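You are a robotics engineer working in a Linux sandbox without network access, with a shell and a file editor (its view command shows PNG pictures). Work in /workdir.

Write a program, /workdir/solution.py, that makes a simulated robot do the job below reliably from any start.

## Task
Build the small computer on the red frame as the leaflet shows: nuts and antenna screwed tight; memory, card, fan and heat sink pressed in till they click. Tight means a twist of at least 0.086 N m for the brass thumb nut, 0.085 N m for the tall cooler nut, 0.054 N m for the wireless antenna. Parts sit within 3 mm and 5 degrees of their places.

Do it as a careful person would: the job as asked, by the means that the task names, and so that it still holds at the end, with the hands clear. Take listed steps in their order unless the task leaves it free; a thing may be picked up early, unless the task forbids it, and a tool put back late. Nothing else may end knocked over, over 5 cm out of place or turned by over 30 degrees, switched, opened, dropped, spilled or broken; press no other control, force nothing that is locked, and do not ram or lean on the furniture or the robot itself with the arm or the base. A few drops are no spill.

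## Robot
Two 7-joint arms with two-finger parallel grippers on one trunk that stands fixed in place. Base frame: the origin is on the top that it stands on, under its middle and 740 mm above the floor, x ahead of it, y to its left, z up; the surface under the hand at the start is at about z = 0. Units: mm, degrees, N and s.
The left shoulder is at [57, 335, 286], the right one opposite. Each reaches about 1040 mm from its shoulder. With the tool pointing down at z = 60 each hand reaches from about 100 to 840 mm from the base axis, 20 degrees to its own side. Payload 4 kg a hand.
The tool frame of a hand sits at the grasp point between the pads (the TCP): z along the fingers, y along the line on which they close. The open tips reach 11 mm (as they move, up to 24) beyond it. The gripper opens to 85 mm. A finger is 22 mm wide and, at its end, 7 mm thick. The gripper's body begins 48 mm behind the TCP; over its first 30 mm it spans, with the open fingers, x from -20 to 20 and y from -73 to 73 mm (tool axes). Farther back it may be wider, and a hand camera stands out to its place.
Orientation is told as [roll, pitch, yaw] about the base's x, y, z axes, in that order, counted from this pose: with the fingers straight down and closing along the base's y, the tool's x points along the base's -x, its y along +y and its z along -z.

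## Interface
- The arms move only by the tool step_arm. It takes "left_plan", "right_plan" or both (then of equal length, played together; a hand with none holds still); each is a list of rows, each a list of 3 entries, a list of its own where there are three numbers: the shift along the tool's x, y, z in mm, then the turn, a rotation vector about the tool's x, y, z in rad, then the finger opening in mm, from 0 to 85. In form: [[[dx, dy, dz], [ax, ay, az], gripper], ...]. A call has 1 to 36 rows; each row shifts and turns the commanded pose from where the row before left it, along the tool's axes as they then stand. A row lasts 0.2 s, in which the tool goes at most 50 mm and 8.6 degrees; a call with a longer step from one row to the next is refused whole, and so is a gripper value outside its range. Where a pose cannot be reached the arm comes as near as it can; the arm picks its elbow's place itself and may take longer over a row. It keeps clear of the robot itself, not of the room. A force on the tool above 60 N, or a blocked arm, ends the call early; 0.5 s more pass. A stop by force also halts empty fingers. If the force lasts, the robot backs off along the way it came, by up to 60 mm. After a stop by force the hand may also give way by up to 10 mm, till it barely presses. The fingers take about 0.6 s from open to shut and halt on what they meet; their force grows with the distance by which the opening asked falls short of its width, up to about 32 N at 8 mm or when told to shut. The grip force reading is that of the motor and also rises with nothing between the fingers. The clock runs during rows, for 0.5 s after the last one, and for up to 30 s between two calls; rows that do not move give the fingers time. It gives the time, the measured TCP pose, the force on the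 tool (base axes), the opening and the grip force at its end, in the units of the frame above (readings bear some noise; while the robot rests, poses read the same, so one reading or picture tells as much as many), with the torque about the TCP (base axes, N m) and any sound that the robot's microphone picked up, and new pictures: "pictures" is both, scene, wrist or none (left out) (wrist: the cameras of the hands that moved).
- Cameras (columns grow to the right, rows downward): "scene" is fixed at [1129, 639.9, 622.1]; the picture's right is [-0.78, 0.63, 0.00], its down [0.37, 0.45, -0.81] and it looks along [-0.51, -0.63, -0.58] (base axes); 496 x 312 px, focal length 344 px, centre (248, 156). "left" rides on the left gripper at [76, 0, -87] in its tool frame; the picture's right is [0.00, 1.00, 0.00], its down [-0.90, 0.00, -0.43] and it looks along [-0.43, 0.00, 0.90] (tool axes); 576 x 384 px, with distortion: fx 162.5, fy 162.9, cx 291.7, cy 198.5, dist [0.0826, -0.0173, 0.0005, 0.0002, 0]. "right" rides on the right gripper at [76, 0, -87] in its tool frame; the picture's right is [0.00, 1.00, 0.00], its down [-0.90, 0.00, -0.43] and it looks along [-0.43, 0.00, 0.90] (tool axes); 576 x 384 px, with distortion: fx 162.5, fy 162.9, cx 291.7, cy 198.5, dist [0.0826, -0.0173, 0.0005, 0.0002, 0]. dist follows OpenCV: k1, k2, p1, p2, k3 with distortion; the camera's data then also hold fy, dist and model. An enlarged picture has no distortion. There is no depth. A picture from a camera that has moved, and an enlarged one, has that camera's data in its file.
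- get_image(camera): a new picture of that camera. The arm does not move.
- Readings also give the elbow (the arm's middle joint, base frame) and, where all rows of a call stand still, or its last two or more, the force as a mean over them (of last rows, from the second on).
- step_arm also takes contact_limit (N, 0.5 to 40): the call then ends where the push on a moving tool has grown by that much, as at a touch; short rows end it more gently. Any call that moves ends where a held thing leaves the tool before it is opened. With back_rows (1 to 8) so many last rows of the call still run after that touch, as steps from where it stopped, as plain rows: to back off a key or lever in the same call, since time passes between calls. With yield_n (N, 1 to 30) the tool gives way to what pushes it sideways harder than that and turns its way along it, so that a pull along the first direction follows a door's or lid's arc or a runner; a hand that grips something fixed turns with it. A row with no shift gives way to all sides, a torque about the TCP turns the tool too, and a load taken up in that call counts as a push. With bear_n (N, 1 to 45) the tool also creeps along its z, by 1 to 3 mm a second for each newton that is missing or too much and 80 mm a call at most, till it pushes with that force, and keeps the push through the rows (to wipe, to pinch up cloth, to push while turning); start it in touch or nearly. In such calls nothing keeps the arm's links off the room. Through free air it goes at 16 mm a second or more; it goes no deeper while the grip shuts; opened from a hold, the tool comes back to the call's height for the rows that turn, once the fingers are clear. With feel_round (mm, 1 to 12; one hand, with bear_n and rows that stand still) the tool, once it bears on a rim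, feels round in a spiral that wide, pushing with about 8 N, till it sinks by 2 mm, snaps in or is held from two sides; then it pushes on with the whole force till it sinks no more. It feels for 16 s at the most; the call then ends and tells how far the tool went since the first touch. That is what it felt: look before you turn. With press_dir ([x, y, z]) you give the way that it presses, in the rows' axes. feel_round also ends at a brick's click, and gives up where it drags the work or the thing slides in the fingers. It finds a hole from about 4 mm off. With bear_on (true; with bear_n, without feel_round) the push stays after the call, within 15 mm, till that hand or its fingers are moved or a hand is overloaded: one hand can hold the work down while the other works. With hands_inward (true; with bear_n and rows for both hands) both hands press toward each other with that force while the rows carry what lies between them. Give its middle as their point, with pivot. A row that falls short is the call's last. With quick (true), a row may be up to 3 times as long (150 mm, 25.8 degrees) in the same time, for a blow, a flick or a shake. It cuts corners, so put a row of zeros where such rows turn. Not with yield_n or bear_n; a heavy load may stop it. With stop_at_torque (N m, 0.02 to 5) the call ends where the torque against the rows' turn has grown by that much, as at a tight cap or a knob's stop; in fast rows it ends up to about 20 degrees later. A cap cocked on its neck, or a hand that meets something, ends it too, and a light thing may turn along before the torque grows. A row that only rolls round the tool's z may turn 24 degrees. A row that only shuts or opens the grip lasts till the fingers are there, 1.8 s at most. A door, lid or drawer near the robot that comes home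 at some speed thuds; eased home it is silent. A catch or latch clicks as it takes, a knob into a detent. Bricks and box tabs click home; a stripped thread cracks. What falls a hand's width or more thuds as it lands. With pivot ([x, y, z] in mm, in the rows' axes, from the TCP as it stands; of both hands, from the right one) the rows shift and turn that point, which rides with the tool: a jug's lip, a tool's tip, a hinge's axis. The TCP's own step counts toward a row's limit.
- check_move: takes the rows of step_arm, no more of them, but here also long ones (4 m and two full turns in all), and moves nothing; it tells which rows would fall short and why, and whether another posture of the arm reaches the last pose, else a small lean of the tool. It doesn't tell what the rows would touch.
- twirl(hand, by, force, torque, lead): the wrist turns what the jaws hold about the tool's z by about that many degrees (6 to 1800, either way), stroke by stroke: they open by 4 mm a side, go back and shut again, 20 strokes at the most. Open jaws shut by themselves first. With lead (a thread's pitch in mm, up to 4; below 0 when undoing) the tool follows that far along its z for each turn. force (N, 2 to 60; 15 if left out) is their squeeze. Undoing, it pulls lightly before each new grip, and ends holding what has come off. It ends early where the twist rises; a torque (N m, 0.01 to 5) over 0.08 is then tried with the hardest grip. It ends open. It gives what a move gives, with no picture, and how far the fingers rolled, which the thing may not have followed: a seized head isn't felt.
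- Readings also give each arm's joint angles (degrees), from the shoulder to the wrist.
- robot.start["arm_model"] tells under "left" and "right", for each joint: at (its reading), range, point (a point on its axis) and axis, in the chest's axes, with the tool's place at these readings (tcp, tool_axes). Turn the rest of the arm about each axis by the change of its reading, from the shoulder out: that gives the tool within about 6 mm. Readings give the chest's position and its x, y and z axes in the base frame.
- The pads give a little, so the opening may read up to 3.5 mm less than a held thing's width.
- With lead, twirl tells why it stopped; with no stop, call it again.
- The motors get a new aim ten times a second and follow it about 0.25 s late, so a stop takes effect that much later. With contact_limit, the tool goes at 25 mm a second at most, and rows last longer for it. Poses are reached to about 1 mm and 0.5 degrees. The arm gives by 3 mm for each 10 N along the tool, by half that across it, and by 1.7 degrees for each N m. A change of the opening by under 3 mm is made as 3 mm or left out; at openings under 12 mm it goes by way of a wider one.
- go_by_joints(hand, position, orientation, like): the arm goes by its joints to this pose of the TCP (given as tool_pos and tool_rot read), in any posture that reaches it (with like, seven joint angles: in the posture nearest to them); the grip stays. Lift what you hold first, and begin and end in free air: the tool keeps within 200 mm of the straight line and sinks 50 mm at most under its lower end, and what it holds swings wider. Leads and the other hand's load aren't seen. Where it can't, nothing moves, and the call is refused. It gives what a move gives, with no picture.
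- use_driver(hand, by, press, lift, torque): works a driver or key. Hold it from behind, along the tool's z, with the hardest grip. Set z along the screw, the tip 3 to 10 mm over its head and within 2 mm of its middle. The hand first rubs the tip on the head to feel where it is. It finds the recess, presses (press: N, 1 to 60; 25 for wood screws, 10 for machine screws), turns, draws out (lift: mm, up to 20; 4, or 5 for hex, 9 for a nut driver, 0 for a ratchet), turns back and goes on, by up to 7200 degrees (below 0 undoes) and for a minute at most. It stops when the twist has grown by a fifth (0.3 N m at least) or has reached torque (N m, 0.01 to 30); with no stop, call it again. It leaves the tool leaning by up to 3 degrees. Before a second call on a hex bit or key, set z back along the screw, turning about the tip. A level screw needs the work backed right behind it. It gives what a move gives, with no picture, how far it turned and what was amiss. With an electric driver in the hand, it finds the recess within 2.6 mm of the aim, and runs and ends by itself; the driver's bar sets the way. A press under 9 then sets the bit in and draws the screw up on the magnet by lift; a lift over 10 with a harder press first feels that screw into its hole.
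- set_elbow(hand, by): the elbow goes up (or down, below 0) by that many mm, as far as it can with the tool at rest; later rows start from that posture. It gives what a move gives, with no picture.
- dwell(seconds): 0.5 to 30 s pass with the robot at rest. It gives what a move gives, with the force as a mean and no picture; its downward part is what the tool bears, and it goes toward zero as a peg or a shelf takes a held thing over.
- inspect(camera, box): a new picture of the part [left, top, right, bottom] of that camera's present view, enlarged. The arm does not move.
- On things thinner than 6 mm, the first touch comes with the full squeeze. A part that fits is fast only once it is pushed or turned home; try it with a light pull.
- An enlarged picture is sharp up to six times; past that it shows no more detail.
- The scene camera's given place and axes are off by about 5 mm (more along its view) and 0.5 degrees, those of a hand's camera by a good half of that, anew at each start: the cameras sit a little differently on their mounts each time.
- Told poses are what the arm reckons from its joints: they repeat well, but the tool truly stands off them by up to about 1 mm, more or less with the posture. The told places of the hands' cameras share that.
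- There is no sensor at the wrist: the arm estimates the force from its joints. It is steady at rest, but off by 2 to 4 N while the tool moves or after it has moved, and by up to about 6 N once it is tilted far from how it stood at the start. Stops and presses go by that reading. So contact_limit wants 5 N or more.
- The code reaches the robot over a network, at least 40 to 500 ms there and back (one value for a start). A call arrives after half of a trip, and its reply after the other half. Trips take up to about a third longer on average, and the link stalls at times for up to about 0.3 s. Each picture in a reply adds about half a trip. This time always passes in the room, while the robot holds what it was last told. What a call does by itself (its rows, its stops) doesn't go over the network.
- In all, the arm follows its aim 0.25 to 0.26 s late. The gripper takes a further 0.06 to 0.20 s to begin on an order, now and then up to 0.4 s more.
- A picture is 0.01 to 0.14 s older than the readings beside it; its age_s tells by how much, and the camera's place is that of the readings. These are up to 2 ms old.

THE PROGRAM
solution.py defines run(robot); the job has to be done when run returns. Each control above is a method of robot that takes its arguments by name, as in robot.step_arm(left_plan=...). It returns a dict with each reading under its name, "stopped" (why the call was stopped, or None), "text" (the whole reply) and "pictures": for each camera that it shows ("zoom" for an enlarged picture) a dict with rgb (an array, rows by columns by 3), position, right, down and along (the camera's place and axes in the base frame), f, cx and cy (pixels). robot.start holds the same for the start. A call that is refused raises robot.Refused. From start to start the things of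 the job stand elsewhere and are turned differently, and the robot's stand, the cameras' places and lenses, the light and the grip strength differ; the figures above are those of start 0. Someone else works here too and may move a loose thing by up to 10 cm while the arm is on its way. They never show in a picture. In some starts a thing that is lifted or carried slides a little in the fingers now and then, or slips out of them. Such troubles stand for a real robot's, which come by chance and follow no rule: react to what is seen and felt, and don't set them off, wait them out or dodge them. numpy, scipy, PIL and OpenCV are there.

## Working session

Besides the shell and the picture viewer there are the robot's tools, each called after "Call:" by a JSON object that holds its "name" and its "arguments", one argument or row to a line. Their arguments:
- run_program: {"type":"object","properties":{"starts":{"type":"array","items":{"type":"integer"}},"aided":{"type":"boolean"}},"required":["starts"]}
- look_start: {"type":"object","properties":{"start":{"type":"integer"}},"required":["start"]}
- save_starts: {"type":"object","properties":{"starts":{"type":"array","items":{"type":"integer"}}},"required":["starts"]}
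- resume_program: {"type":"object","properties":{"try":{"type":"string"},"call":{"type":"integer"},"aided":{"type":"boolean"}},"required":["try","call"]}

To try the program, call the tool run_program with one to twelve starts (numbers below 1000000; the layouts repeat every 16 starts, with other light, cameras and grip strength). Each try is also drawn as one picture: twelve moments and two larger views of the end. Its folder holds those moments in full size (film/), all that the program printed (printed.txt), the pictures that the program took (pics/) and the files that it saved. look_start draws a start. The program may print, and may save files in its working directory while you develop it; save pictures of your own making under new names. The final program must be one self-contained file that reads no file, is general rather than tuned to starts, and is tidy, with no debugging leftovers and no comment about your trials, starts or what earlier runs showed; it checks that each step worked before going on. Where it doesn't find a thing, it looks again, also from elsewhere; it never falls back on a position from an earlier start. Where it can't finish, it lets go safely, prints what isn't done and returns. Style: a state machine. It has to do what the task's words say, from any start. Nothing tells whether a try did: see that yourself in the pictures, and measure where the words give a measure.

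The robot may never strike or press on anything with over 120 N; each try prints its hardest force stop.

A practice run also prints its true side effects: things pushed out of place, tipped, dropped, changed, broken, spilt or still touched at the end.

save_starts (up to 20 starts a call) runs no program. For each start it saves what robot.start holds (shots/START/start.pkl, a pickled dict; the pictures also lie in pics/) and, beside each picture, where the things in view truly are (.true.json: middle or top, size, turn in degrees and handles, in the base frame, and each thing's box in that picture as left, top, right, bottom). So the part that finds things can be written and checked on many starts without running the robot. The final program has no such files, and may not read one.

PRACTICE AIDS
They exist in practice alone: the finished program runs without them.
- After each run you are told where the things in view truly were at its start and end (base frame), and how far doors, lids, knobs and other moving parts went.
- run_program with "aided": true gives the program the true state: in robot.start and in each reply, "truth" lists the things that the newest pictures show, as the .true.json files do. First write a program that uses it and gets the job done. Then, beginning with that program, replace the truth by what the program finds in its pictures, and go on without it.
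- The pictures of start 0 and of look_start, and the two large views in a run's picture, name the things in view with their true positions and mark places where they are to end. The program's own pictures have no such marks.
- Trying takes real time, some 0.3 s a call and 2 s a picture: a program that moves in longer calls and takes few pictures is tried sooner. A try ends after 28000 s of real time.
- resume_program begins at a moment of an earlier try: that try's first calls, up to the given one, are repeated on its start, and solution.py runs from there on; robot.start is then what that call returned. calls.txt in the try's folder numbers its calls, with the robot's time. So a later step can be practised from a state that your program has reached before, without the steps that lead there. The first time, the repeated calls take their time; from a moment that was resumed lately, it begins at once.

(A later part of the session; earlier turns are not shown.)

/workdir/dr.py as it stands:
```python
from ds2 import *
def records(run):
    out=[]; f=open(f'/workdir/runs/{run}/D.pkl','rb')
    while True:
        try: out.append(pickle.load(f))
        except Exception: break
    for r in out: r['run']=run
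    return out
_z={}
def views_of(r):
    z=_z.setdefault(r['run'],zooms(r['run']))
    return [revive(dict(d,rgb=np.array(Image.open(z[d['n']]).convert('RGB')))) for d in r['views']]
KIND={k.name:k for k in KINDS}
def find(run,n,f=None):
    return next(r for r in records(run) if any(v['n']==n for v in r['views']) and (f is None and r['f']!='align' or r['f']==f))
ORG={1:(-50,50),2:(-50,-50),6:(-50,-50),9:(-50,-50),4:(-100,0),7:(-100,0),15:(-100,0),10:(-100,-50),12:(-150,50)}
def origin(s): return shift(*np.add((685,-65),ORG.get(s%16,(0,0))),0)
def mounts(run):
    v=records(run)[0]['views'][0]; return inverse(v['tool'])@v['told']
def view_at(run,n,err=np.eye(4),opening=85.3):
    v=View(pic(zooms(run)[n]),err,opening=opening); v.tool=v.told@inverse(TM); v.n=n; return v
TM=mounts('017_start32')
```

```bash
cd /workdir && cat t71.py t63.py dv.py dq.py | head -220; python3 lg.py 023_start97 0 100000 n 2>/dev/null | grep -n -i -E "trouble|gone|nowhere|SKIP|drop" | head -30
```

```text
from dq import *
# t71 run x y z first last : crops round a point in all pictures that show it
run=sys.argv[1]; p=np.array([float(a) for a in sys.argv[2:5]]); ims=[]; half=float(sys.argv[7]) if len(sys.argv)>7 else 45
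for n in range(int(sys.argv[5]),int(sys.argv[6])):
    v=raw_view(run,n); px=v.project(p[None])[0]
    if v.holds(px[None])[0] and (p-v.eye)@v.pose[:3,2]>0:
        s=v.scale(p); h=half*s; M=np.array([[130/h,0,130-px[0]*130/h],[0,130/h,130-px[1]*130/h]])
        im=cv2.warpAffine(v.rgb,M,(260,260),flags=cv2.INTER_CUBIC); im=np.ascontiguousarray(np.uint8(255*(im/255)**.8)); cv2.putText(im,'%d %.1f'%(n,s),(3,16),0,.55,(255,0,255),2); ims.append(im)
sheet(ims[:24],6)
from dq import *
ims=[]
for a in sys.argv[2:]:
    s,n=a.split(':'); run=f'{sys.argv[1]}_start{s}'; r=find(run,int(n)); v=[v for v in views_of(r) if v.n==int(n)][0]; k=KIND[r['kind']]
    out=r['out']
    if r['f']=='follow': out=v.tool@out
    im=overlay(v,[(k.shape,out)],sc=1.4,col=(255,0,255)); ims.append(np.uint8(255*(im/255)**.7)); print(a,r['f'],r.get('ok'),truth_of(r,k,out),carry(out,k.shape.middle))
sheet(ims,2)
from dq import *
class Run:
    def __init__(s,run):
        s.run=run; s.recs=records(run); s.log=open(f'/workdir/runs/{run}/log.txt').read(); s.z=zooms(run)
        s.arm=[m[1] for m in re.findall(r'#(\d+) t\d+ inspect (l|r)',s.log)]; s.cal={}
        for r in s.recs:
            for v in r['views']:
                a=s.arm[v['n']]
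                if a not in s.cal: s.cal[a]=(inverse(v['told'])@v['pose'],v['tones'],v['told'][:3,3]-json.load(open(s.z[v['n']][:-4]+'.json'))['position'])
    def view(s,n): e,t,a=s.cal[s.arm[n]]; return raw_view(s.run,n,e,85.3,t,a)
    def survey(s,first): return [s.view(first+k) for k in range(30) if k%3!=2]
    def first_survey(s): return [s.view(f+k) for f in (5,25) for k in range(15) if k%3!=2]
    def truth(s):
        seen={}
        for r in s.recs:
            for t in r['truth']: 
                if not any(np.linalg.norm(np.subtract(t['centre'],u['centre']))<8 for u in seen.setdefault(t['name'],[])): seen[t['name']].append(t)
        return [t for v in seen.values() for t in v]
def scout_for(b): m=Mock(0); c=Crew(m,b); return Scout(m,c,b)
def show(kind,found,truth):
    ts=[t for t in truth if TRUE_NAMES[kind] in t['name']]; out=[]
    for p,c in found:
        m=carry(p,kind.shape.middle); t=min(ts,key=lambda t:np.linalg.norm(m-t['centre'])); d=np.linalg.norm(m-t['centre'])
        out.append('%.2f%s'%(c,'*%.0fmm/%.0f:%d'%(d,angle_between(p[:3,2],Z),t['tilt']) if d<20 else ''))
    return ' '.join(out)
from dr import *
RUNS=[f'017_start{s}' for s in (32,34,35,37,41,44,45)]
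def raw_view(run,n,err=np.eye(4),opening=85.3,tones=None,anchor=0):
    p=pic(zooms(run)[n]); p['position']=np.add(p['position'],anchor); v=View(p,err,tones,opening=opening); v.tool=v.told@inverse(Arm.MOUNT); v.n=n; return v
def cal(run,fresh=False):
    f=f'/workdir/v/cal_{run}.pkl'
    if fresh or not os.path.exists(f):
        s=int(run.split('start')[1]); out=[]
        for k in (0,1):
            vs=[raw_view(run,20*k+i) for i in range(5)]; c=calibrate(origin(s),vs[:4],vs[4]); out.append((*c,tone_curves(vs[:4]),carry(origin(s),FRAME.middle)-carry(c[1],FRAME.middle)))
        pickle.dump(out,open(f,'wb'))
    return pickle.load(open(f,'rb'))
_arm={}
def new_views(r):
    run=r['run']
    if run<'017': return views_of(r)
    if run not in _arm:
        _arm[run]=[m[1] for m in re.findall(r'#(\d+) t\d+ inspect (l|r)',open(f'/workdir/runs/{run}/log.txt').read())]
    cs=[cal(run)['lr'.index(_arm[run][d['n']])] for d in r['views']]
    return [raw_view(run,d['n'],c[0],d['opening'],*c[3:]) for d,c in zip(r['views'],cs)]
def bench_of(r):
    s=r['bench']; b=Bench(); b.frame=Thing(FRAME,s['frame']); b.mat=Thing(MAT,s['mat'])
    b.fixtures=[Thing(LEAFLET if n=='leaflet' else KIND[n[7:]].holder,p) for n,p,_ in s['fixtures']]
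    b.loose=[Thing(KIND[n].shape,p,KIND[n],None if h is None else b.fixtures[h]) for n,p,h in s['loose']]
    b.mounted=[Thing(KIND[n].shape,p,KIND[n]) for n,p,h in s['mounted']]
    t=next((t for t in b.loose if 'pose' in r and t.kind.name==r['kind'] and np.allclose(t.pose,r['pose'])),None)
    if t is None and 'kind' in r: t=Thing(KIND[r['kind']].shape,r['pose'],KIND[r['kind']])
    return b,t
TRUE_NAMES={MOTHERBOARD:'mother',SUPPLY:'power',CARD:'card',DRIVE:'drive',MEMORY:'memory',COOLER:'cooler block',FAN:'fan',PROCESSOR:'processor',HEAT_SINK:'sink',THUMB_NUT:'thumb',TALL_NUT:'tall',ANTENNA:'antenna'}
def truth_of(r,kind,pose):
    m=carry(pose,kind.shape.middle); ts=[t for t in r['truth'] if TRUE_NAMES[kind] in t['name']]
    return min(ts,key=lambda t:np.linalg.norm(m-t['centre'])) if ts else None
def err_of(r,kind,pose):
    t=truth_of(r,kind,pose)
    if t is None: return None
    n=kind.turns; yaw=wrapped((heading(pose[:3,0])-t['yaw']+90)*n)/n if n else 0
    return np.r_[(carry(pose,kind.shape.middle)-t['centre'])[:2],kind.shape.heights(pose)[0]-t['foot_top_z'][0],yaw,angle_between(pose[:3,2],Z),t['tilt']]
if __name__=='__main__':
    print(Arm.MOUNT)
    for run in RUNS:
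        for e,F,sup,*_ in cal(run,True): print(re.sub(' +',' ',f'{run} err {G(e)} frame {G(inverse(origin(int(run[9:])))@F)} {sup:.2f}'))
90:== set_back cooler t264 it is gone from where it was
112: TESTDROP cooler [608.7 -330.9 111.9]
123:== set_back cooler t325 it is gone from where it was
168: TESTDROP tall cooler nut [584.7 25.7 119.7]
187:== set_back tall cooler nut t490 it is gone from where it was
217:== set_back tall cooler nut t586 it is gone from where it was
261:== set_back tall cooler nut t857 it is nowhere to be seen
274:== set_back tall cooler nut t959 it is nowhere to be seen
283:== set_back tall cooler nut t1025 it is nowhere to be seen
302:== set_back tall cooler nut t1149 it is gone from where it was
315:== set_back tall cooler nut t1240 it is nowhere to be seen
334:== set_back tall cooler nut t1368 it is gone from where it was
346:== set_back tall cooler nut t1408 it is gone from where it was
360: TESTDROP fan [604.9 -38.5 128.7]
```

```bash
cd /workdir && cat src/g_plan.py
```

```text
# --------------------------------------------------------------------------
# What stands where on the bench, and how a part gets to its seat.
# --------------------------------------------------------------------------

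@dataclass(eq=False)
class Thing:
    shape: Shape
    pose: np.ndarray
    kind: Kind = None
    holder: object = None
    examined: bool = False

    @property
    def middle(self):
        return carry(self.pose, self.shape.middle)

    @property
    def corners(self):
        return carry(self.pose, box_corners(self.shape.bounds))

    @property
    def core(self):
        """A few points well inside it."""
        return np.vstack([self.middle, self.middle + 0.4 * (self.corners - self.middle)])


@dataclass
class Bench:
    frame: Thing = None
    mat: Thing = None
    clearings: tuple = ()
    fixtures: list = field(default_factory=list)
    loose: list = field(default_factory=list)
    mounted: list = field(default_factory=list)

    def things(self, *without):
        return [thing for thing in [self.frame, *self.fixtures, *self.loose, *self.mounted] if thing and thing not in without]

    def hiding(self, *without):
        """The things as the cameras' code takes them."""
        return [(thing.shape, thing.pose) for thing in self.things(*without)]

    def host(self, step):
        return next(thing for thing in [self.frame, *self.mounted] if thing.kind is step.host)

    def seat(self, step):
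        host = self.host(step).pose
        return shift(carry(host, step.seat)) @ turn(Z, heading(host[:3, 0]))

    def move_frame(self, change):
        for thing in [self.frame, *self.mounted]:
            thing.pose = change @ thing.pose

    def missing(self, kind):
        return sum(step.kind is kind for step in STEPS) - sum(thing.kind is kind for thing in self.things())

    @property
    def complete(self):
        return not any(self.missing(kind) for kind in KINDS)

    def relief(self, *without, leeway=0):
        return Relief(self.things(*without) + [self.mat] * bool(self.mat), leeway)


class Relief:
    """How high things stand over each square millimetre of the table, with their outlines drawn in by the leeway."""

    CORNER, SIZE = np.array([100, -650]), (1300, 900)

    def __init__(self, things, leeway=0):
        self.maps = {0: np.zeros(self.SIZE, np.uint16)}     # in tenths of a millimetre
        boxes = [carry(thing.pose, box_corners(box)) for thing in things for box in thing.shape.solids]
        for corners in sorted(boxes, key=lambda corners: corners[:, 2].max()):
            outline = cv2.convexHull(((corners[:, :2] - self.CORNER) * 16).round().astype(np.int32))
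            cv2.fillConvexPoly(self.maps[0], outline, float(10 * corners[:, 2].max()), shift=4)
        self.maps[0] = cv2.erode(self.maps[0], np.ones((2 * leeway + 1,) * 2, np.uint8))

    def heights(self, points, radius=0):
        """The greatest height within the radius of each point."""
        radius = round(radius)
        if radius not in self.maps:
            shape = cv2.MORPH_ELLIPSE if radius < 10 else cv2.MORPH_RECT
            self.maps[radius] = cv2.dilate(self.maps[0], cv2.getStructuringElement(shape, (2 * radius + 1,) * 2))
        columns, rows = ((points[..., k] - self.CORNER[k] + 0.5).astype(int).clip(0, self.SIZE[1 - k] - 1) for k in range(2))
        return self.maps[radius][rows, columns] / 10

    def headroom(self, poses, groups, margin=0.0):
        """For each pose, how far its groups of points stay over all that is within the margin of them."""
        room = np.full(len(poses), np.inf)
        for points, radius in groups:
            placed = carry(poses, points)
            over = placed[..., 2] - self.heights(placed, radius + margin)
            room = np.minimum(room, over.min(1) - (radius - 1.2) / 2)
        return room

    def cramp(self, tools, grips):
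        """How little room the hand has for these grips at these poses; infinite where it has none."""
        costs = np.full(len(tools), np.inf)
        for opening, width in set(zip(grips.openings, grips.widths)):
            hand, free = hand_skin(opening, width), np.flatnonzero(grips.widths == width)
            for group in ((hand[0][0][::23], 1.2), *hand[::-1]):
                free = free[self.headroom(tools[free], [group]) > 0.2]
            costs[free] = np.clip(1 - self.headroom(tools[free], hand, 2) / 1.5, 0, 1.3)
        return costs

    def passes(self, arm, poses):
        """Whether the upper arm and the forearm stay clear."""
        elbow, wrist = arm.limbs(poses)
        points = np.array([a + share * (b - a) for a, b in ((arm.shoulder, elbow), (elbow, wrist)) for share in (0.35, 0.55, 0.75, 1)])
        return (points[..., 2] - self.heights(points, 40)).min(0) > 50


@dataclass
class Leg:
    """Where a held part goes next: to its seat, to a rest on the bench, or into the other hand."""
    end: str
    pose: np.ndarray
    grip: Grips = None


def tilts(poses, grips, most_lean=65.0, most_slant=38.0):
    """For each pose of a part and each grip, the cost of the tool's lean and of the slant of its fingers' line."""
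    leans = np.degrees(np.arccos(np.clip(-poses[:, 2, :3] @ grips.poses[:, :3, 2].T, -1, 1)))
    slants = np.degrees(np.arcsin(np.abs(poses[:, 2, :3] @ grips.poses[:, :3, 1].T).clip(0, 1)))
    return np.where((leans <= most_lean) & (slants <= most_slant), (leans / 25) ** 2 + (slants / 15) ** 2, np.inf)


def strain(relief, arm, poses, grips, lift, costs, enough=np.inf, beyond=0.0):
    """Adds to such a table what the arm's reach and the room for the hand cost, from the cheapest entries on, till enough remain."""
    rows, columns = np.nonzero(np.isfinite(costs))
    tools, table = poses[rows] @ grips.poses[columns], np.full(costs.shape, np.inf)
    costs = costs[rows, columns] + (np.where(relief.passes(arm, tools), arm.effort(tools, lift, beyond), np.inf) if arm else 0)
    order = np.argsort(costs)[:np.isfinite(costs).sum()]
    for chosen in np.array_split(order, len(order) // 150 + 1):
        table[rows[chosen], columns[chosen]] = costs[chosen] + relief.cramp(tools[chosen], grips[columns[chosen]])
        if np.isfinite(table).sum() >= enough:
            break
    return table


class Planner:
    """Weighs the ways of getting one part to its seat: in one go, by way of the bench, or from hand to hand."""

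    DETOUR, MOST_LEGS = 4.0, 4
    MEETING = np.array([520.0, 0.0, 220.0])

    def __init__(self, bench, crew, part, step):
        self.bench, self.crew, self.part, self.step = bench, crew, part, step
        self.kind, self.grips = part.kind, part.kind.grips
        self.relief = bench.relief(part, leeway=int(self.kind.low))
        self.memo = {}

    def bearable(self, cost, legs):
        """Whether a way of so many legs is good enough not to look for longer ones."""
        return cost < (np.inf if legs in (0, self.MOST_LEGS) else 2 + (self.DETOUR + 2) * legs)

    def pick(self):
        """The arm that is to pick the part up, the twin of the part's pose that its grip refers to, that grip, and the
        fingers' opening. Where the part is hemmed in, they open less and may brush what is next to it. Where no grip
        leads on to the seat, any will do to get the part out into the open."""
        leeways = range(self.kind.low, 4)
        for leeway, legs in (*itertools.product(leeways, range(1, self.MOST_LEGS + 1)), *itertools.product(leeways, (0,))):
            cost, arm, twin, grip = self.pickup(self.part.pose, legs, self.bench.relief(self.part, leeway=leeway))
            if self.bearable(cost, legs):
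                return arm, twin, grip, max(grip.openings[0] - 2 * leeway, slack(grip.widths[0], 4))
        raise HemmedIn('there is no way to take hold of it')

    def next_leg(self, arm, grip, doubt=0.0):
        """Where the part goes next from this grip; the doubt is added to the cost of going straight to the seat."""
        for legs in range(1, self.MOST_LEGS + 1):
            costs = {'seat': self.at_seat(arm, grip).min() + doubt, 'rest': self.by_rest(grip, legs).min(),
                     'pass': self.by_pass(arm, grip, legs)[0].min()}
            if self.bearable(min(costs.values()), legs):
                end = min(costs, key=costs.get)
                if end == 'seat':
                    return Leg(end, self.seats[self.at_seat(arm, grip).argmin()])
                if end == 'rest':
                    return self.resting(arm, grip, self.kind.rests[self.by_rest(grip, legs).argmin()], legs - 1)
                costs, poses, takers = self.by_pass(arm, grip, legs)
                return Leg(end, poses[0, costs.argmin()], takers[costs.argmin()])
        raise Trouble('it cannot be put anywhere as it is held')

    def pickup(self, pose, legs, relief):
        """The best way of picking the part up from this pose: its cost, the arm, the pose's twin and the grip."""
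        twins, ways = self.kind.twins(pose), []
        for arm in self.crew.arms:
            costs = tilts(twins, self.grips) + self.holding(arm, legs) + 0.7 * (arm is not self.crew.nearest(pose[:3, 3]))
            table = strain(relief, arm, twins, self.grips, 16, costs, 200, 7 * self.kind.low)
            twin, grip = np.unravel_index(table.argmin(), table.shape)
            ways.append((table.min(), arm, twins[twin], self.grips[grip]))
        return min(ways, key=lambda way: way[0])

    def holding(self, arm, legs):
        """The cost of getting to the seat in at most so many legs from each of the part's grips."""
        if (arm, legs) not in self.memo:
            if legs <= 1:
                costs = self.grips.costs + (self.at_seat(arm, self.grips).min(0) if legs else 0)
            else:
                costs = np.minimum(self.holding(arm, legs - 1), self.by_rest(self.grips, legs).min(0) + self.grips.costs)
                if self.passable:
                    twins = self.kind.twins(self.part.pose)
                    givers = self.shortlist(strain(self.relief, arm, twins, self.grips, 16, tilts(twins, self.grips) + self.grips.costs).min(0))
                    passed = self.by_pass(arm, self.grips[givers], legs)[0].min(1, initial=np.inf)
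                    costs[givers] = np.minimum(costs[givers], passed + self.grips.costs[givers])
            self.memo[arm, legs] = costs
        return self.memo[arm, legs]

    # -- straight to the seat

    @cached_property
    def seats(self):
        """Where the part is let go: a nut on its thread, and a low part with the finger tips on the floor beside it."""
        return self.kind.twins(raised(self.bench.seat(self.step), self.step.rest if self.step.thread else 2.8 * self.kind.low))

    def at_seat(self, arm, grips):
        costs = tilts(self.seats, grips, 51 if self.step.thread else 36)
        if self.step.press_at:
            costs += np.linalg.norm((carry(grips.poses, (0, 0, 20)) - self.step.press_at)[:, :2], axis=1) / 12
        return strain(self.relief, arm, self.seats, grips, self.step.mouth + 6, costs)

    # -- by way of the bench

    def grounded(self, grips):
        """The cost of each grip on the part when it rests on open ground, for each way in which it can."""
        if grips is not self.grips or 'grounded' not in self.memo:
            twins = [self.kind.twins(self.kind.shape.rested(stance, 0), 2) for stance in self.kind.rests]
            costs = np.array([strain(Relief([]), None, poses, grips, 0, tilts(poses, grips, most_slant=8)).min(0) for poses in twins])
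            if grips is not self.grips:
                return costs
            self.memo['grounded'] = costs
        return self.memo['grounded']

    def by_rest(self, grips, legs):
        if legs == 1:
            return np.full((1, len(grips)), np.inf)
        again = np.min([(self.grounded(self.grips) + self.holding(arm, legs - 1)).min(1) for arm in self.crew.arms], 0)
        return self.grounded(grips) + again[:, None] + self.DETOUR

    def spots(self):
        """A few open places where the part could be put down, each with its cost."""
        points, room = self.bench.clearings
        reach = self.kind.shape.radius + 6
        crowding = sum(np.clip(self.relief.heights(points[:, None] + circle(radius, 0, 24), 8) - 0.4 * radius, 0, 25).mean(1)
                       for radius in (25, 45, 70, 100, 140))
        costs = crowding / 5 + np.linalg.norm(points - self.part.middle, axis=1) / 400 + 0.5 * (points[:, 2] < MAT_TOP)
        costs[(room < reach) | (self.relief.heights(points, reach) > MAT_TOP + 1)] = np.inf
        for _ in range(10):
            if np.isfinite(costs).any():
                yield points[costs.argmin()], costs.min()
                costs[np.linalg.norm(points - points[costs.argmin()], axis=1) < 90] = np.inf

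    def resting(self, arm, grip, stance, legs=0):
        """The leg that puts the part down in this stance, where it can be taken on in so many more."""
        shape, best = self.kind.shape, (np.inf, None)
        turned = np.concatenate([self.kind.twins(turn(Z, yaw) @ stance, 2) for yaw in range(0, 360, 15)])
        for spot, cost in self.spots():
            poses = np.array([shape.rested(shift(spot - carry(pose, shape.middle)) @ pose, spot[2]) for pose in turned])
            costs = cost + strain(self.relief, arm, poses, grip, 30, tilts(poses, grip, most_slant=8))[:, 0]
            for number in np.argsort(costs)[:12:4 if stance is not UPRIGHT else 12]:
                if costs[number] < best[0]:
                    total = costs[number] + (self.pickup(poses[number], legs, self.relief)[0] if legs else 0)
                    best = min(best, (total, poses[number]), key=lambda way: way[0])
        if best[1] is None:
            raise Trouble('there is no room to put it down')
        return Leg('rest', best[1])

    # -- out of a tight place

    def shove(self, arm):
        """The poses between which the shut fingers push the part to where it can be taken hold of."""
        part, relief, best = self.part, self.bench.relief(self.part, leeway=2), (np.inf, None)
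        points = carry(part.pose, skin(part.shape.solids, 4))
        sides = part.pose[:2, :3] * np.ptp(part.shape.bounds, axis=0)
        longest = heading(sides[:, np.linalg.norm(sides, axis=0).argmax()])
        for angle in range(0, 360, 15):
            steps = np.arange(0, 181, 5)[:, None] * carry(turn(Z, longest + angle), X)
            sunk = relief.heights(points + steps[:, None]) - points[:, 2]
            stuck = (sunk > 2.5).sum(1)
            free = np.logical_and.accumulate(stuck <= np.minimum.accumulate(stuck) + 2).sum()
            for count in range(4, free, 2):
                cost = count / 4 + part.shape.radius / 15 * (angle % 90 > 0)
                pushes = cost < best[0] and self.pushing(arm, points, steps[:count + 1])
                if not pushes:
                    break
                cost += self.pickup(shift(steps[count - 2] + min(sunk[count].max(), 0) * Z) @ part.pose, 0, self.relief)[0]
                best = min(best, (cost, pushes), key=lambda way: way[0])
        if best[1] is None:
            raise Trouble('it cannot be pushed into the open')
        return best[1]

    def pushing(self, arm, points, steps):
        """The first and last pose of shut fingers that push the part's points by these steps, if there is room for them."""
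        way, middle = unit(steps[-1]), self.part.middle
        points = points[np.abs((points - middle) @ np.cross(Z, way)) < 7]
        along = (points - middle) @ way
        track = middle + (along.min() - 17) * way + np.vstack([steps, steps[-1] + 7 * way])
        floor = self.relief.heights(track, 7).max()
        if points[along < along.min() + 8, 2].max() < floor + 5:
            return None
        starts = np.array([arm.aimed((*track[0, :2], floor + 2), tip_reach(0), roll) for roll in range(-120, 121, 10)])
        hand, costs = hand_skin(0.0, 0.0), arm.effort(starts) + 8 * np.abs((starts[:, :3, 0] @ way) * (starts[:, :3, 1] @ way))
        costs[self.bench.relief().headroom(starts, hand) < 0] = np.inf
        for step in track - track[0]:
            costs[self.relief.headroom(shift(step) @ starts, hand) < 0] = np.inf
        start = starts[costs.argmin()]
        return np.isfinite(costs.min()) and (start, arm.within_reach(shift(track[-1] - track[0]) @ start))

    # -- from hand to hand

    @property
    def passable(self):
        return self.kind.turns and self.kind.shape.radius > 22

    def shortlist(self, costs, count=30):
        """The cheapest grips that are unlike each other."""
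        poses, kept = self.grips.poses, []
        free = np.isfinite(costs)
        for best in np.argsort(costs):
            if free[best] and len(kept) < count:
                kept.append(best)
                free &= (np.linalg.norm(poses[:, :3, 3] - poses[best, :3, 3], axis=1) > 9) | ((poses * poses[best])[:, :3, :3].sum((1, 2)) < 2.96)
        return np.array(kept, int)

    def by_pass(self, giver, given, legs):
        """For each given grip and each of a few for the other hand: the cost, and the pose in which the part is passed; also those few."""
        if legs == 1 or not self.passable:
            return np.full((len(given), 1), np.inf), None, None
        taker = self.crew.other(giver)
        takers = self.shortlist(self.holding(taker, legs - 1))
        if not len(takers):
            return np.full((len(given), 1), np.inf), None, None
        taken = self.grips[takers]
        first, second = np.broadcast_arrays(given.poses[:, None], taken.poses[None])
        across = unit(second[..., :3, 2] - first[..., :3, 2] + 1e-6) * giver.side
        ahead = first[..., :3, 2] + second[..., :3, 2] + 1e-3 * first[..., :3, 0]
        ahead = unit(ahead - dot(ahead, across)[..., None] * across)
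        upright = np.tile(np.eye(4), (*ahead.shape[:2], 1, 1))
        upright[..., :3, :3] = np.stack([np.cross(across, -ahead), across, -ahead], -2)
        upright[..., :3, 3] = -(upright[..., :3, :3] @ (first + second)[..., :3, 3:])[..., 0] / 2
        poses = np.array([shift(self.MEETING) @ turn(Y, -pitch) @ upright for pitch in (0, 20, 40, 60, 80)])
        costs = giver.effort(poses @ first) + taker.effort(poses @ second) + taker.effort(poses @ second @ shift(0, 0, -90))
        costs[:, angle_between(first[..., :3, 2], second[..., :3, 2]) < 75] = np.inf
        poses, costs = np.take_along_axis(poses, costs.argmin(0)[None, ..., None, None], 0)[0], costs.min(0)
        for width in np.unique(taken.widths):
            points = np.vstack([skin(boxes, 11) for boxes in finger_solids(slack(width, 12), width)] + [skin(PALM, 16), skin(CUFF, 32)])
            for row, (pose, held) in enumerate(zip(given.poses, given.widths)):
                chosen = np.flatnonzero(np.isfinite(costs[row]) & (taken.widths == width))
                near = [within(inverse(pose) @ taken.poses[chosen], points, hand_solids(slack(held)), margin) for margin in (6, 14)]
                costs[row, chosen] += np.where(near[0], np.inf, 1.5 * near[1])
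        return costs + self.holding(taker, legs - 1)[takers] + self.DETOUR, poses, taken
```

```bash
cd /workdir && python3 t63.py 023 97:120 97:121 97:127 97:128 101:154 101:155 2>&1 | cut -c1-400
```

```text
97:120 match 0 {'name': 'tall cooler nut', 'centre': [497.0, -283.0, 13.0], 'size': [14.0, 14.0, 37.0], 'yaw': 31.0, 'tilt': 85, 'foot_top_z': [2.0, 23.0]} [ 500.13 -282.34   14.55]
97:121 match 0 {'name': 'tall cooler nut', 'centre': [497.0, -283.0, 13.0], 'size': [14.0, 14.0, 37.0], 'yaw': 31.0, 'tilt': 85, 'foot_top_z': [2.0, 23.0]} [ 500.13 -282.34   14.55]
97:127 match 0 {'name': 'tall cooler nut', 'centre': [497.0, -283.0, 13.0], 'size': [14.0, 14.0, 37.0], 'yaw': 31.0, 'tilt': 85, 'foot_top_z': [2.0, 23.0]} [ 499.03 -283.23   11.89]
97:128 match 0 {'name': 'tall cooler nut', 'centre': [497.0, -283.0, 13.0], 'size': [14.0, 14.0, 37.0], 'yaw': 31.0, 'tilt': 85, 'foot_top_z': [2.0, 23.0]} [ 505.07 -303.05    8.83]
101:154 match 0 {'name': 'tall cooler nut', 'centre': [634.0, -403.0, 13.0], 'size': [14.0, 14.0, 37.0], 'yaw': 174.0, 'tilt': 85, 'foot_top_z': [2.0, 24.0]} [ 632.98 -402.76   13.71]
101:155 match 0 {'name': 'tall cooler nut', 'centre': [634.0, -403.0, 13.0], 'size': [14.0, 14.0, 37.0], 'yaw': 174.0, 'tilt': 85, 'foot_top_z': [2.0, 24.0]} [ 632.98 -402.76   13.71]
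```

View /workdir/v/a.png

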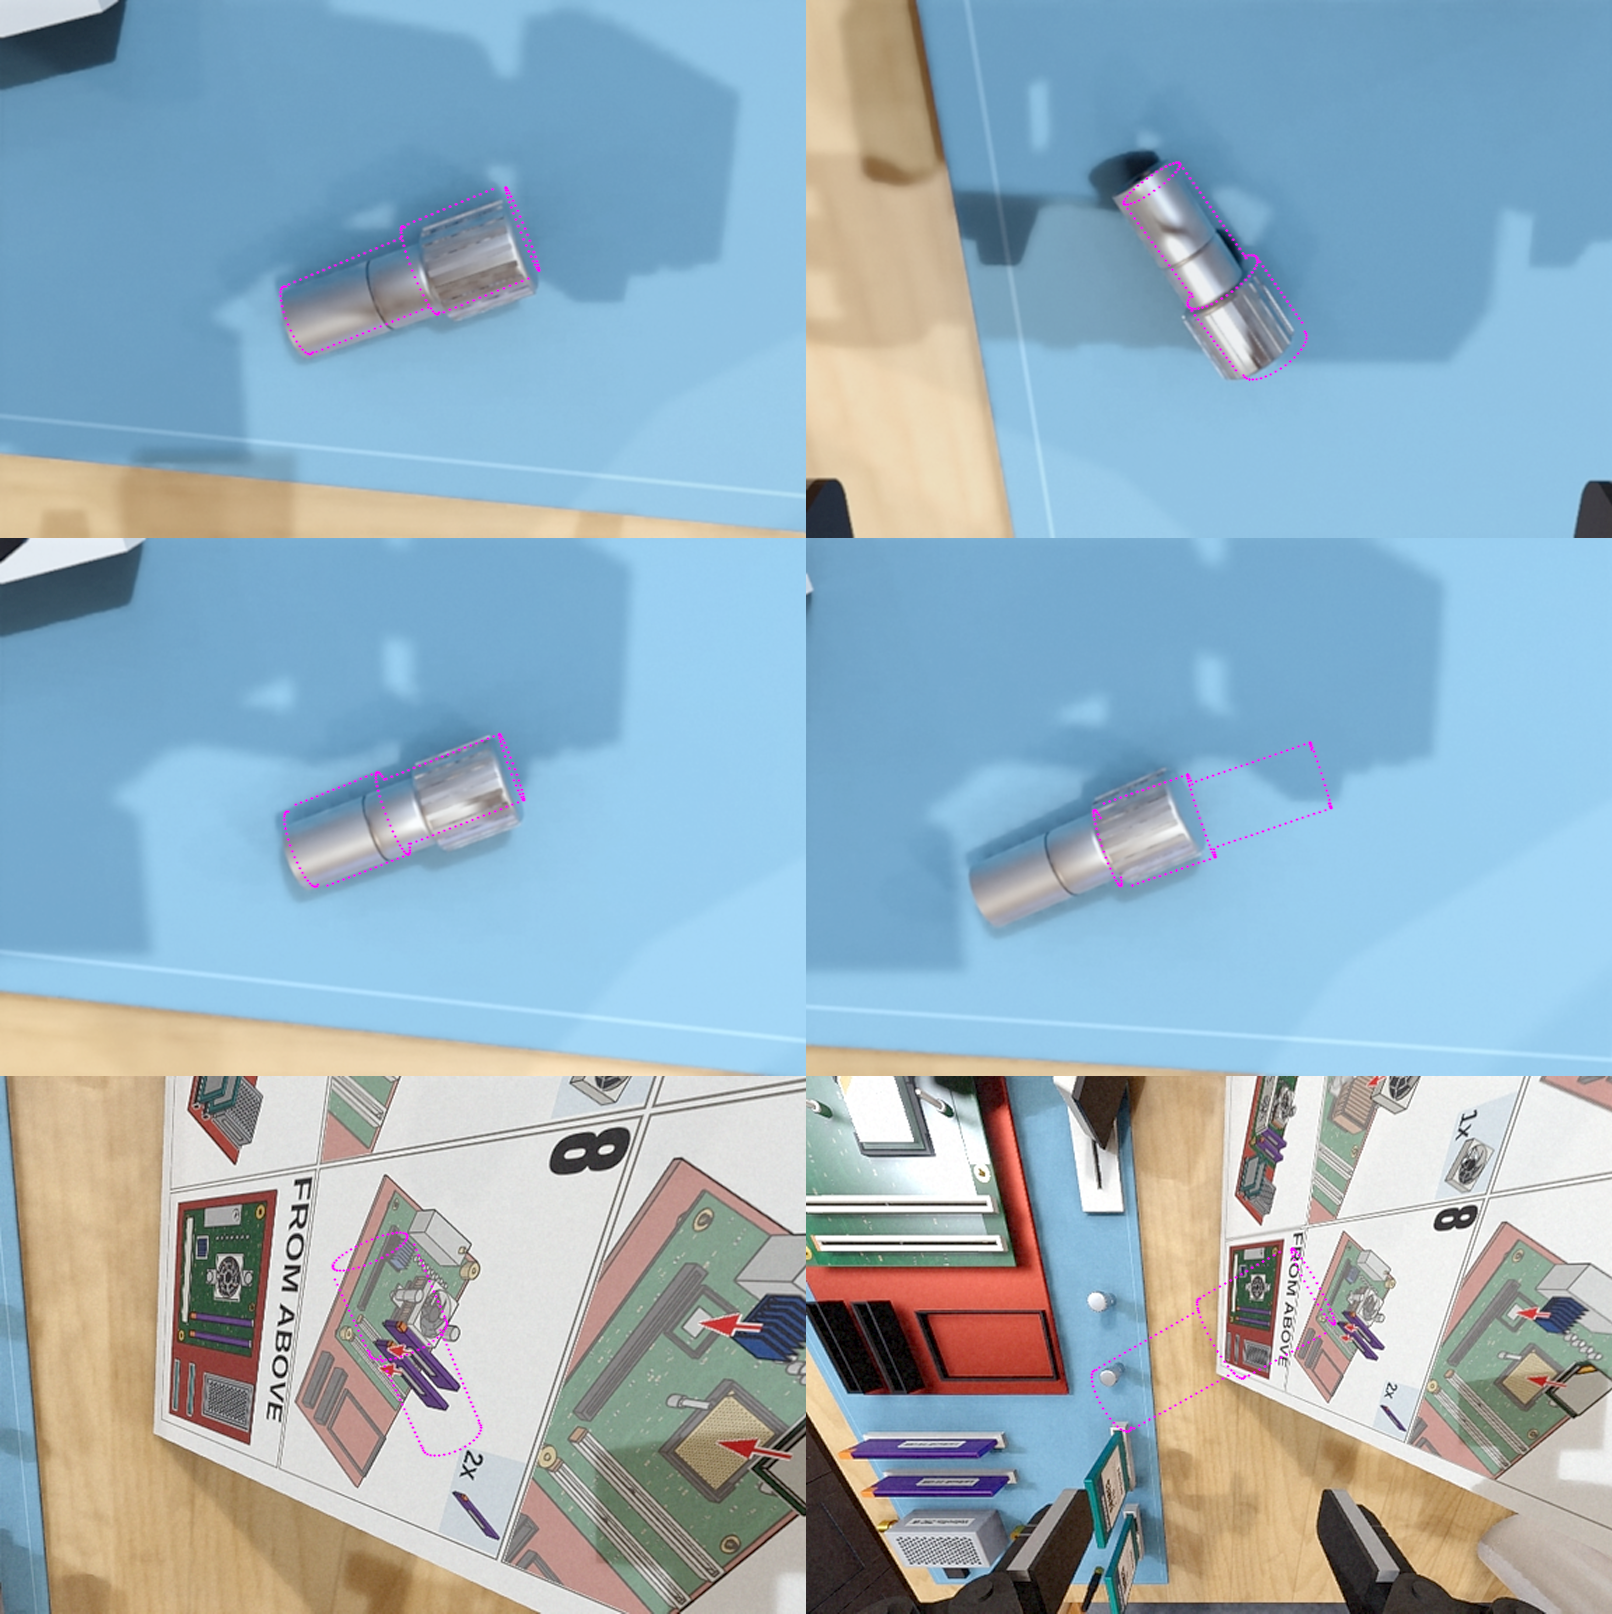

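```bash
cd /workdir && cat dr.py t73.py; sed -n '/^class Shape/,$p' src/a_geom.py
```

```text
from ds2 import *
def records(run):
    out=[]; f=open(f'/workdir/runs/{run}/D.pkl','rb')
    while True:
        try: out.append(pickle.load(f))
        except Exception: break
    for r in out: r['run']=run
    return out
_z={}
def views_of(r):
    z=_z.setdefault(r['run'],zooms(r['run']))
    return [revive(dict(d,rgb=np.array(Image.open(z[d['n']]).convert('RGB')))) for d in r['views']]
KIND={k.name:k for k in KINDS}
def find(run,n,f=None):
    return next(r for r in records(run) if any(v['n']==n for v in r['views']) and (f is None and r['f']!='align' or r['f']==f))
ORG={1:(-50,50),2:(-50,-50),6:(-50,-50),9:(-50,-50),4:(-100,0),7:(-100,0),15:(-100,0),10:(-100,-50),12:(-150,50)}
def origin(s): return shift(*np.add((685,-65),ORG.get(s%16,(0,0))),0)
def mounts(run):
    v=records(run)[0]['views'][0]; return inverse(v['tool'])@v['told']
def view_at(run,n,err=np.eye(4),opening=85.3):
    v=View(pic(zooms(run)[n]),err,opening=opening); v.tool=v.told@inverse(TM); v.n=n; return v
TM=mounts('017_start32')
import re,glob,sys,collections,numpy as np
d=collections.defaultdict(lambda:([],[]))
for f in glob.glob(f'runs/{sys.argv[1]}_start*/log.txt'):
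    for l in open(f):
        m=re.match(r'  MATCH (.*) (True|False) pic (\d+) (\S+) \[.*?\] err \[(.*?)\]',l)
        if m:
            e=np.hypot(*map(float,m[5].split())); d[m[1]][int(e>4)].append(float(m[4]))
for k,(t,f) in d.items(): print(k,'true n',len(t),'low',sorted(t)[:9],'med',np.median(t),'| false high',sorted(f)[-6:])
class Shape:
    """A rigid thing as the cameras see it: edges to fit, solids that hide, and coloured surface spots."""

    def __init__(self, spacing=2.0):
        self.spacing = spacing
        self.points, self.tangents = np.zeros((0, 3)), np.zeros((0, 3))
        self.solids = np.zeros((0, 2, 3))
        self.rods = []
        self.spots, self.tints = np.zeros((0, 3)), []

    def _edge(self, points, tangents):
        self.points = np.vstack([self.points, points])
        self.tangents = np.vstack([self.tangents, np.broadcast_to(tangents, points.shape)])

    def line(self, a, b):
        a, b = np.array(a, float), np.array(b, float)
        count = max(2, round(np.linalg.norm(b - a) / self.spacing))
        share = np.linspace(0, 1, count + 2)[1:-1, None]
        self._edge(a + share * (b - a), unit(b - a))

    def outline(self, corners):
        for a, b in zip(corners, corners[1:] + corners[:1]):
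            self.line(a, b)

    def square(self, xs, ys, z):
        self.outline([(xs[0], ys[0], z), (xs[1], ys[0], z), (xs[1], ys[1], z), (xs[0], ys[1], z)])

    def panel(self, axis, level, across, zs):
        """An upright rectangle, at this level along the x or the y axis."""
        self.outline([(*np.roll((level, across[a]), axis), zs[b]) for a, b in ((0, 0), (1, 0), (1, 1), (0, 1))])

    def ring(self, centre, radius, across=(X, Y)):
        count = max(14, round(2 * np.pi * radius / self.spacing))
        angles = np.linspace(0, 2 * np.pi, count, endpoint=False)[:, None]
        cos, sin = np.cos(angles), np.sin(angles)
        self._edge(centre + radius * (cos * across[0] + sin * across[1]), cos * across[1] - sin * across[0])

    def paint(self, tint, xs, ys, zs, pitch=None):
        """Spots of one colour on a grid over a flat patch."""
        pitch = pitch or 2.5 * self.spacing
        grid = [np.linspace(lo, hi, 2 * max(1, round((hi - lo) / pitch)) + 1)[1::2] for lo, hi in (xs, ys, zs)]
        self.dab(tint, list(itertools.product(*grid)))

    def dab(self, tint, spots):
        self.spots = np.vstack([self.spots, spots])
        self.tints += [tint] * len(spots)

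    def solid(self, xs, ys, zs):
        self.solids = np.vstack([self.solids, np.transpose([xs, ys, zs])[None]])

    def box(self, xs, ys, zs, tint=None, foot=True):
        self.solid(xs, ys, zs)
        self.square(xs, ys, zs[1])
        if foot:
            self.square(xs, ys, zs[0])
        if zs[1] - zs[0] > 5:
            for x, y in itertools.product(xs, ys):
                self.line((x, y, zs[0]), (x, y, zs[1]))
        for axis, end in itertools.product(range(3), range(2)) if tint else ():
            spans = [xs, ys, zs]
            spans[axis] = (spans[axis][end],) * 2
            self.paint(tint, *spans)

    def well(self, xs, ys, zs, inner_xs, inner_ys, tint=None):
        """Four walls round an opening."""
        for wall in (((xs[0], inner_xs[0]), ys), ((inner_xs[1], xs[1]), ys),
                     (xs, (ys[0], inner_ys[0])), (xs, (inner_ys[1], ys[1]))):
            self.solid(*wall, zs)
            if tint:
                self.paint(tint, *wall, (zs[1], zs[1]))
        for z in zs:
            self.square(xs, ys, z)
            self.square(inner_xs, inner_ys, z)

    def rod(self, x, y, zs, radius, tint=None, rims=(0, 1)):
        """A round bar along z."""
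        self.rods.append((x, y, *zs, radius))
        for angle in np.radians([15, 35, 55, 75]):
            a, b = radius * np.cos(angle), radius * np.sin(angle)
            self.solid((x - a, x + a), (y - b, y + b), zs)
        for end in rims:
            self.ring(np.array([x, y, zs[end]]), radius)
        if tint:
            heights = np.linspace(*zs, 2 * max(1, round((zs[1] - zs[0]) / 5)) + 1)[1::2]
            for z in heights:
                self.dab(tint, np.add(circle(radius, z, 9), (x, y, 0)))

    def edges(self, eye):
        """Edge points and their directions, with the outlines that the rods show to this eye."""
        points, tangents = [self.points], [self.tangents]
        for x, y, low, high, radius in self.rods:
            offset = eye[:2] - (x, y)
            distance = np.linalg.norm(offset)
            if distance > 2 * radius:
                heights = np.linspace(low, high, max(3, round((high - low) / self.spacing)) + 2)[1:-1]
                for side in (-1, 1):
                    angle = np.arctan2(offset[1], offset[0]) + side * np.arccos(radius / distance)
                    points.append([(x + radius * np.cos(angle), y + radius * np.sin(angle), z) for z in heights])
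                    tangents.append(np.tile(Z, (len(heights), 1)))
        return np.vstack(points), np.vstack(tangents)

    @cached_property
    def bounds(self):
        return np.array([self.solids[:, 0].min(0), self.solids[:, 1].max(0)])

    @cached_property
    def middle(self):
        return self.bounds.mean(0)

    @cached_property
    def palette(self):
        return tuple(sorted(set(self.tints)))

    @cached_property
    def radius(self):
        return np.linalg.norm(self.bounds[1] - self.bounds[0]) / 2

    @cached_property
    def step(self):
        """Shifts and turns that move its farthest points by about a millimetre."""
        return np.repeat([1.0, np.degrees(1 / self.radius)], 3)

    @cached_property
    def landmarks(self):
        """Points that tell its poses apart; those of a round thing lie on its axis."""
        return self.bounds * Z if self.rods and self.rods[0][:2] == (0, 0) else box_corners(self.bounds)

    @cached_property
    def corners(self):
        return np.vstack([box_corners(box) for box in self.solids])

    def heights(self, pose):
        """The levels of its lowest and its highest point."""
        levels = carry(pose, self.corners)[:, 2]
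        return levels.min(), levels.max()

    def rested(self, pose, level):
        return raised(pose, level - self.heights(pose)[0])

    def levelled(self, pose):
        """The pose, tipped about the shape's middle by as little as makes one of its axes upright."""
        axis = pose[:3, np.abs(pose[2, :3]).argmax()]
        axis = axis * np.sign(axis[2])
        return nudged(pose @ shift(self.middle), np.r_[0, 0, 0, angle_between(axis, Z) * unit(np.cross(axis, Z))]) @ shift(-self.middle)


def span(middle, size):
    return middle - size / 2, middle + size / 2


def circle(radius, z, count):
    return [(radius * np.cos(angle), radius * np.sin(angle), z) for angle in np.arange(count) * 2 * np.pi / count]
```

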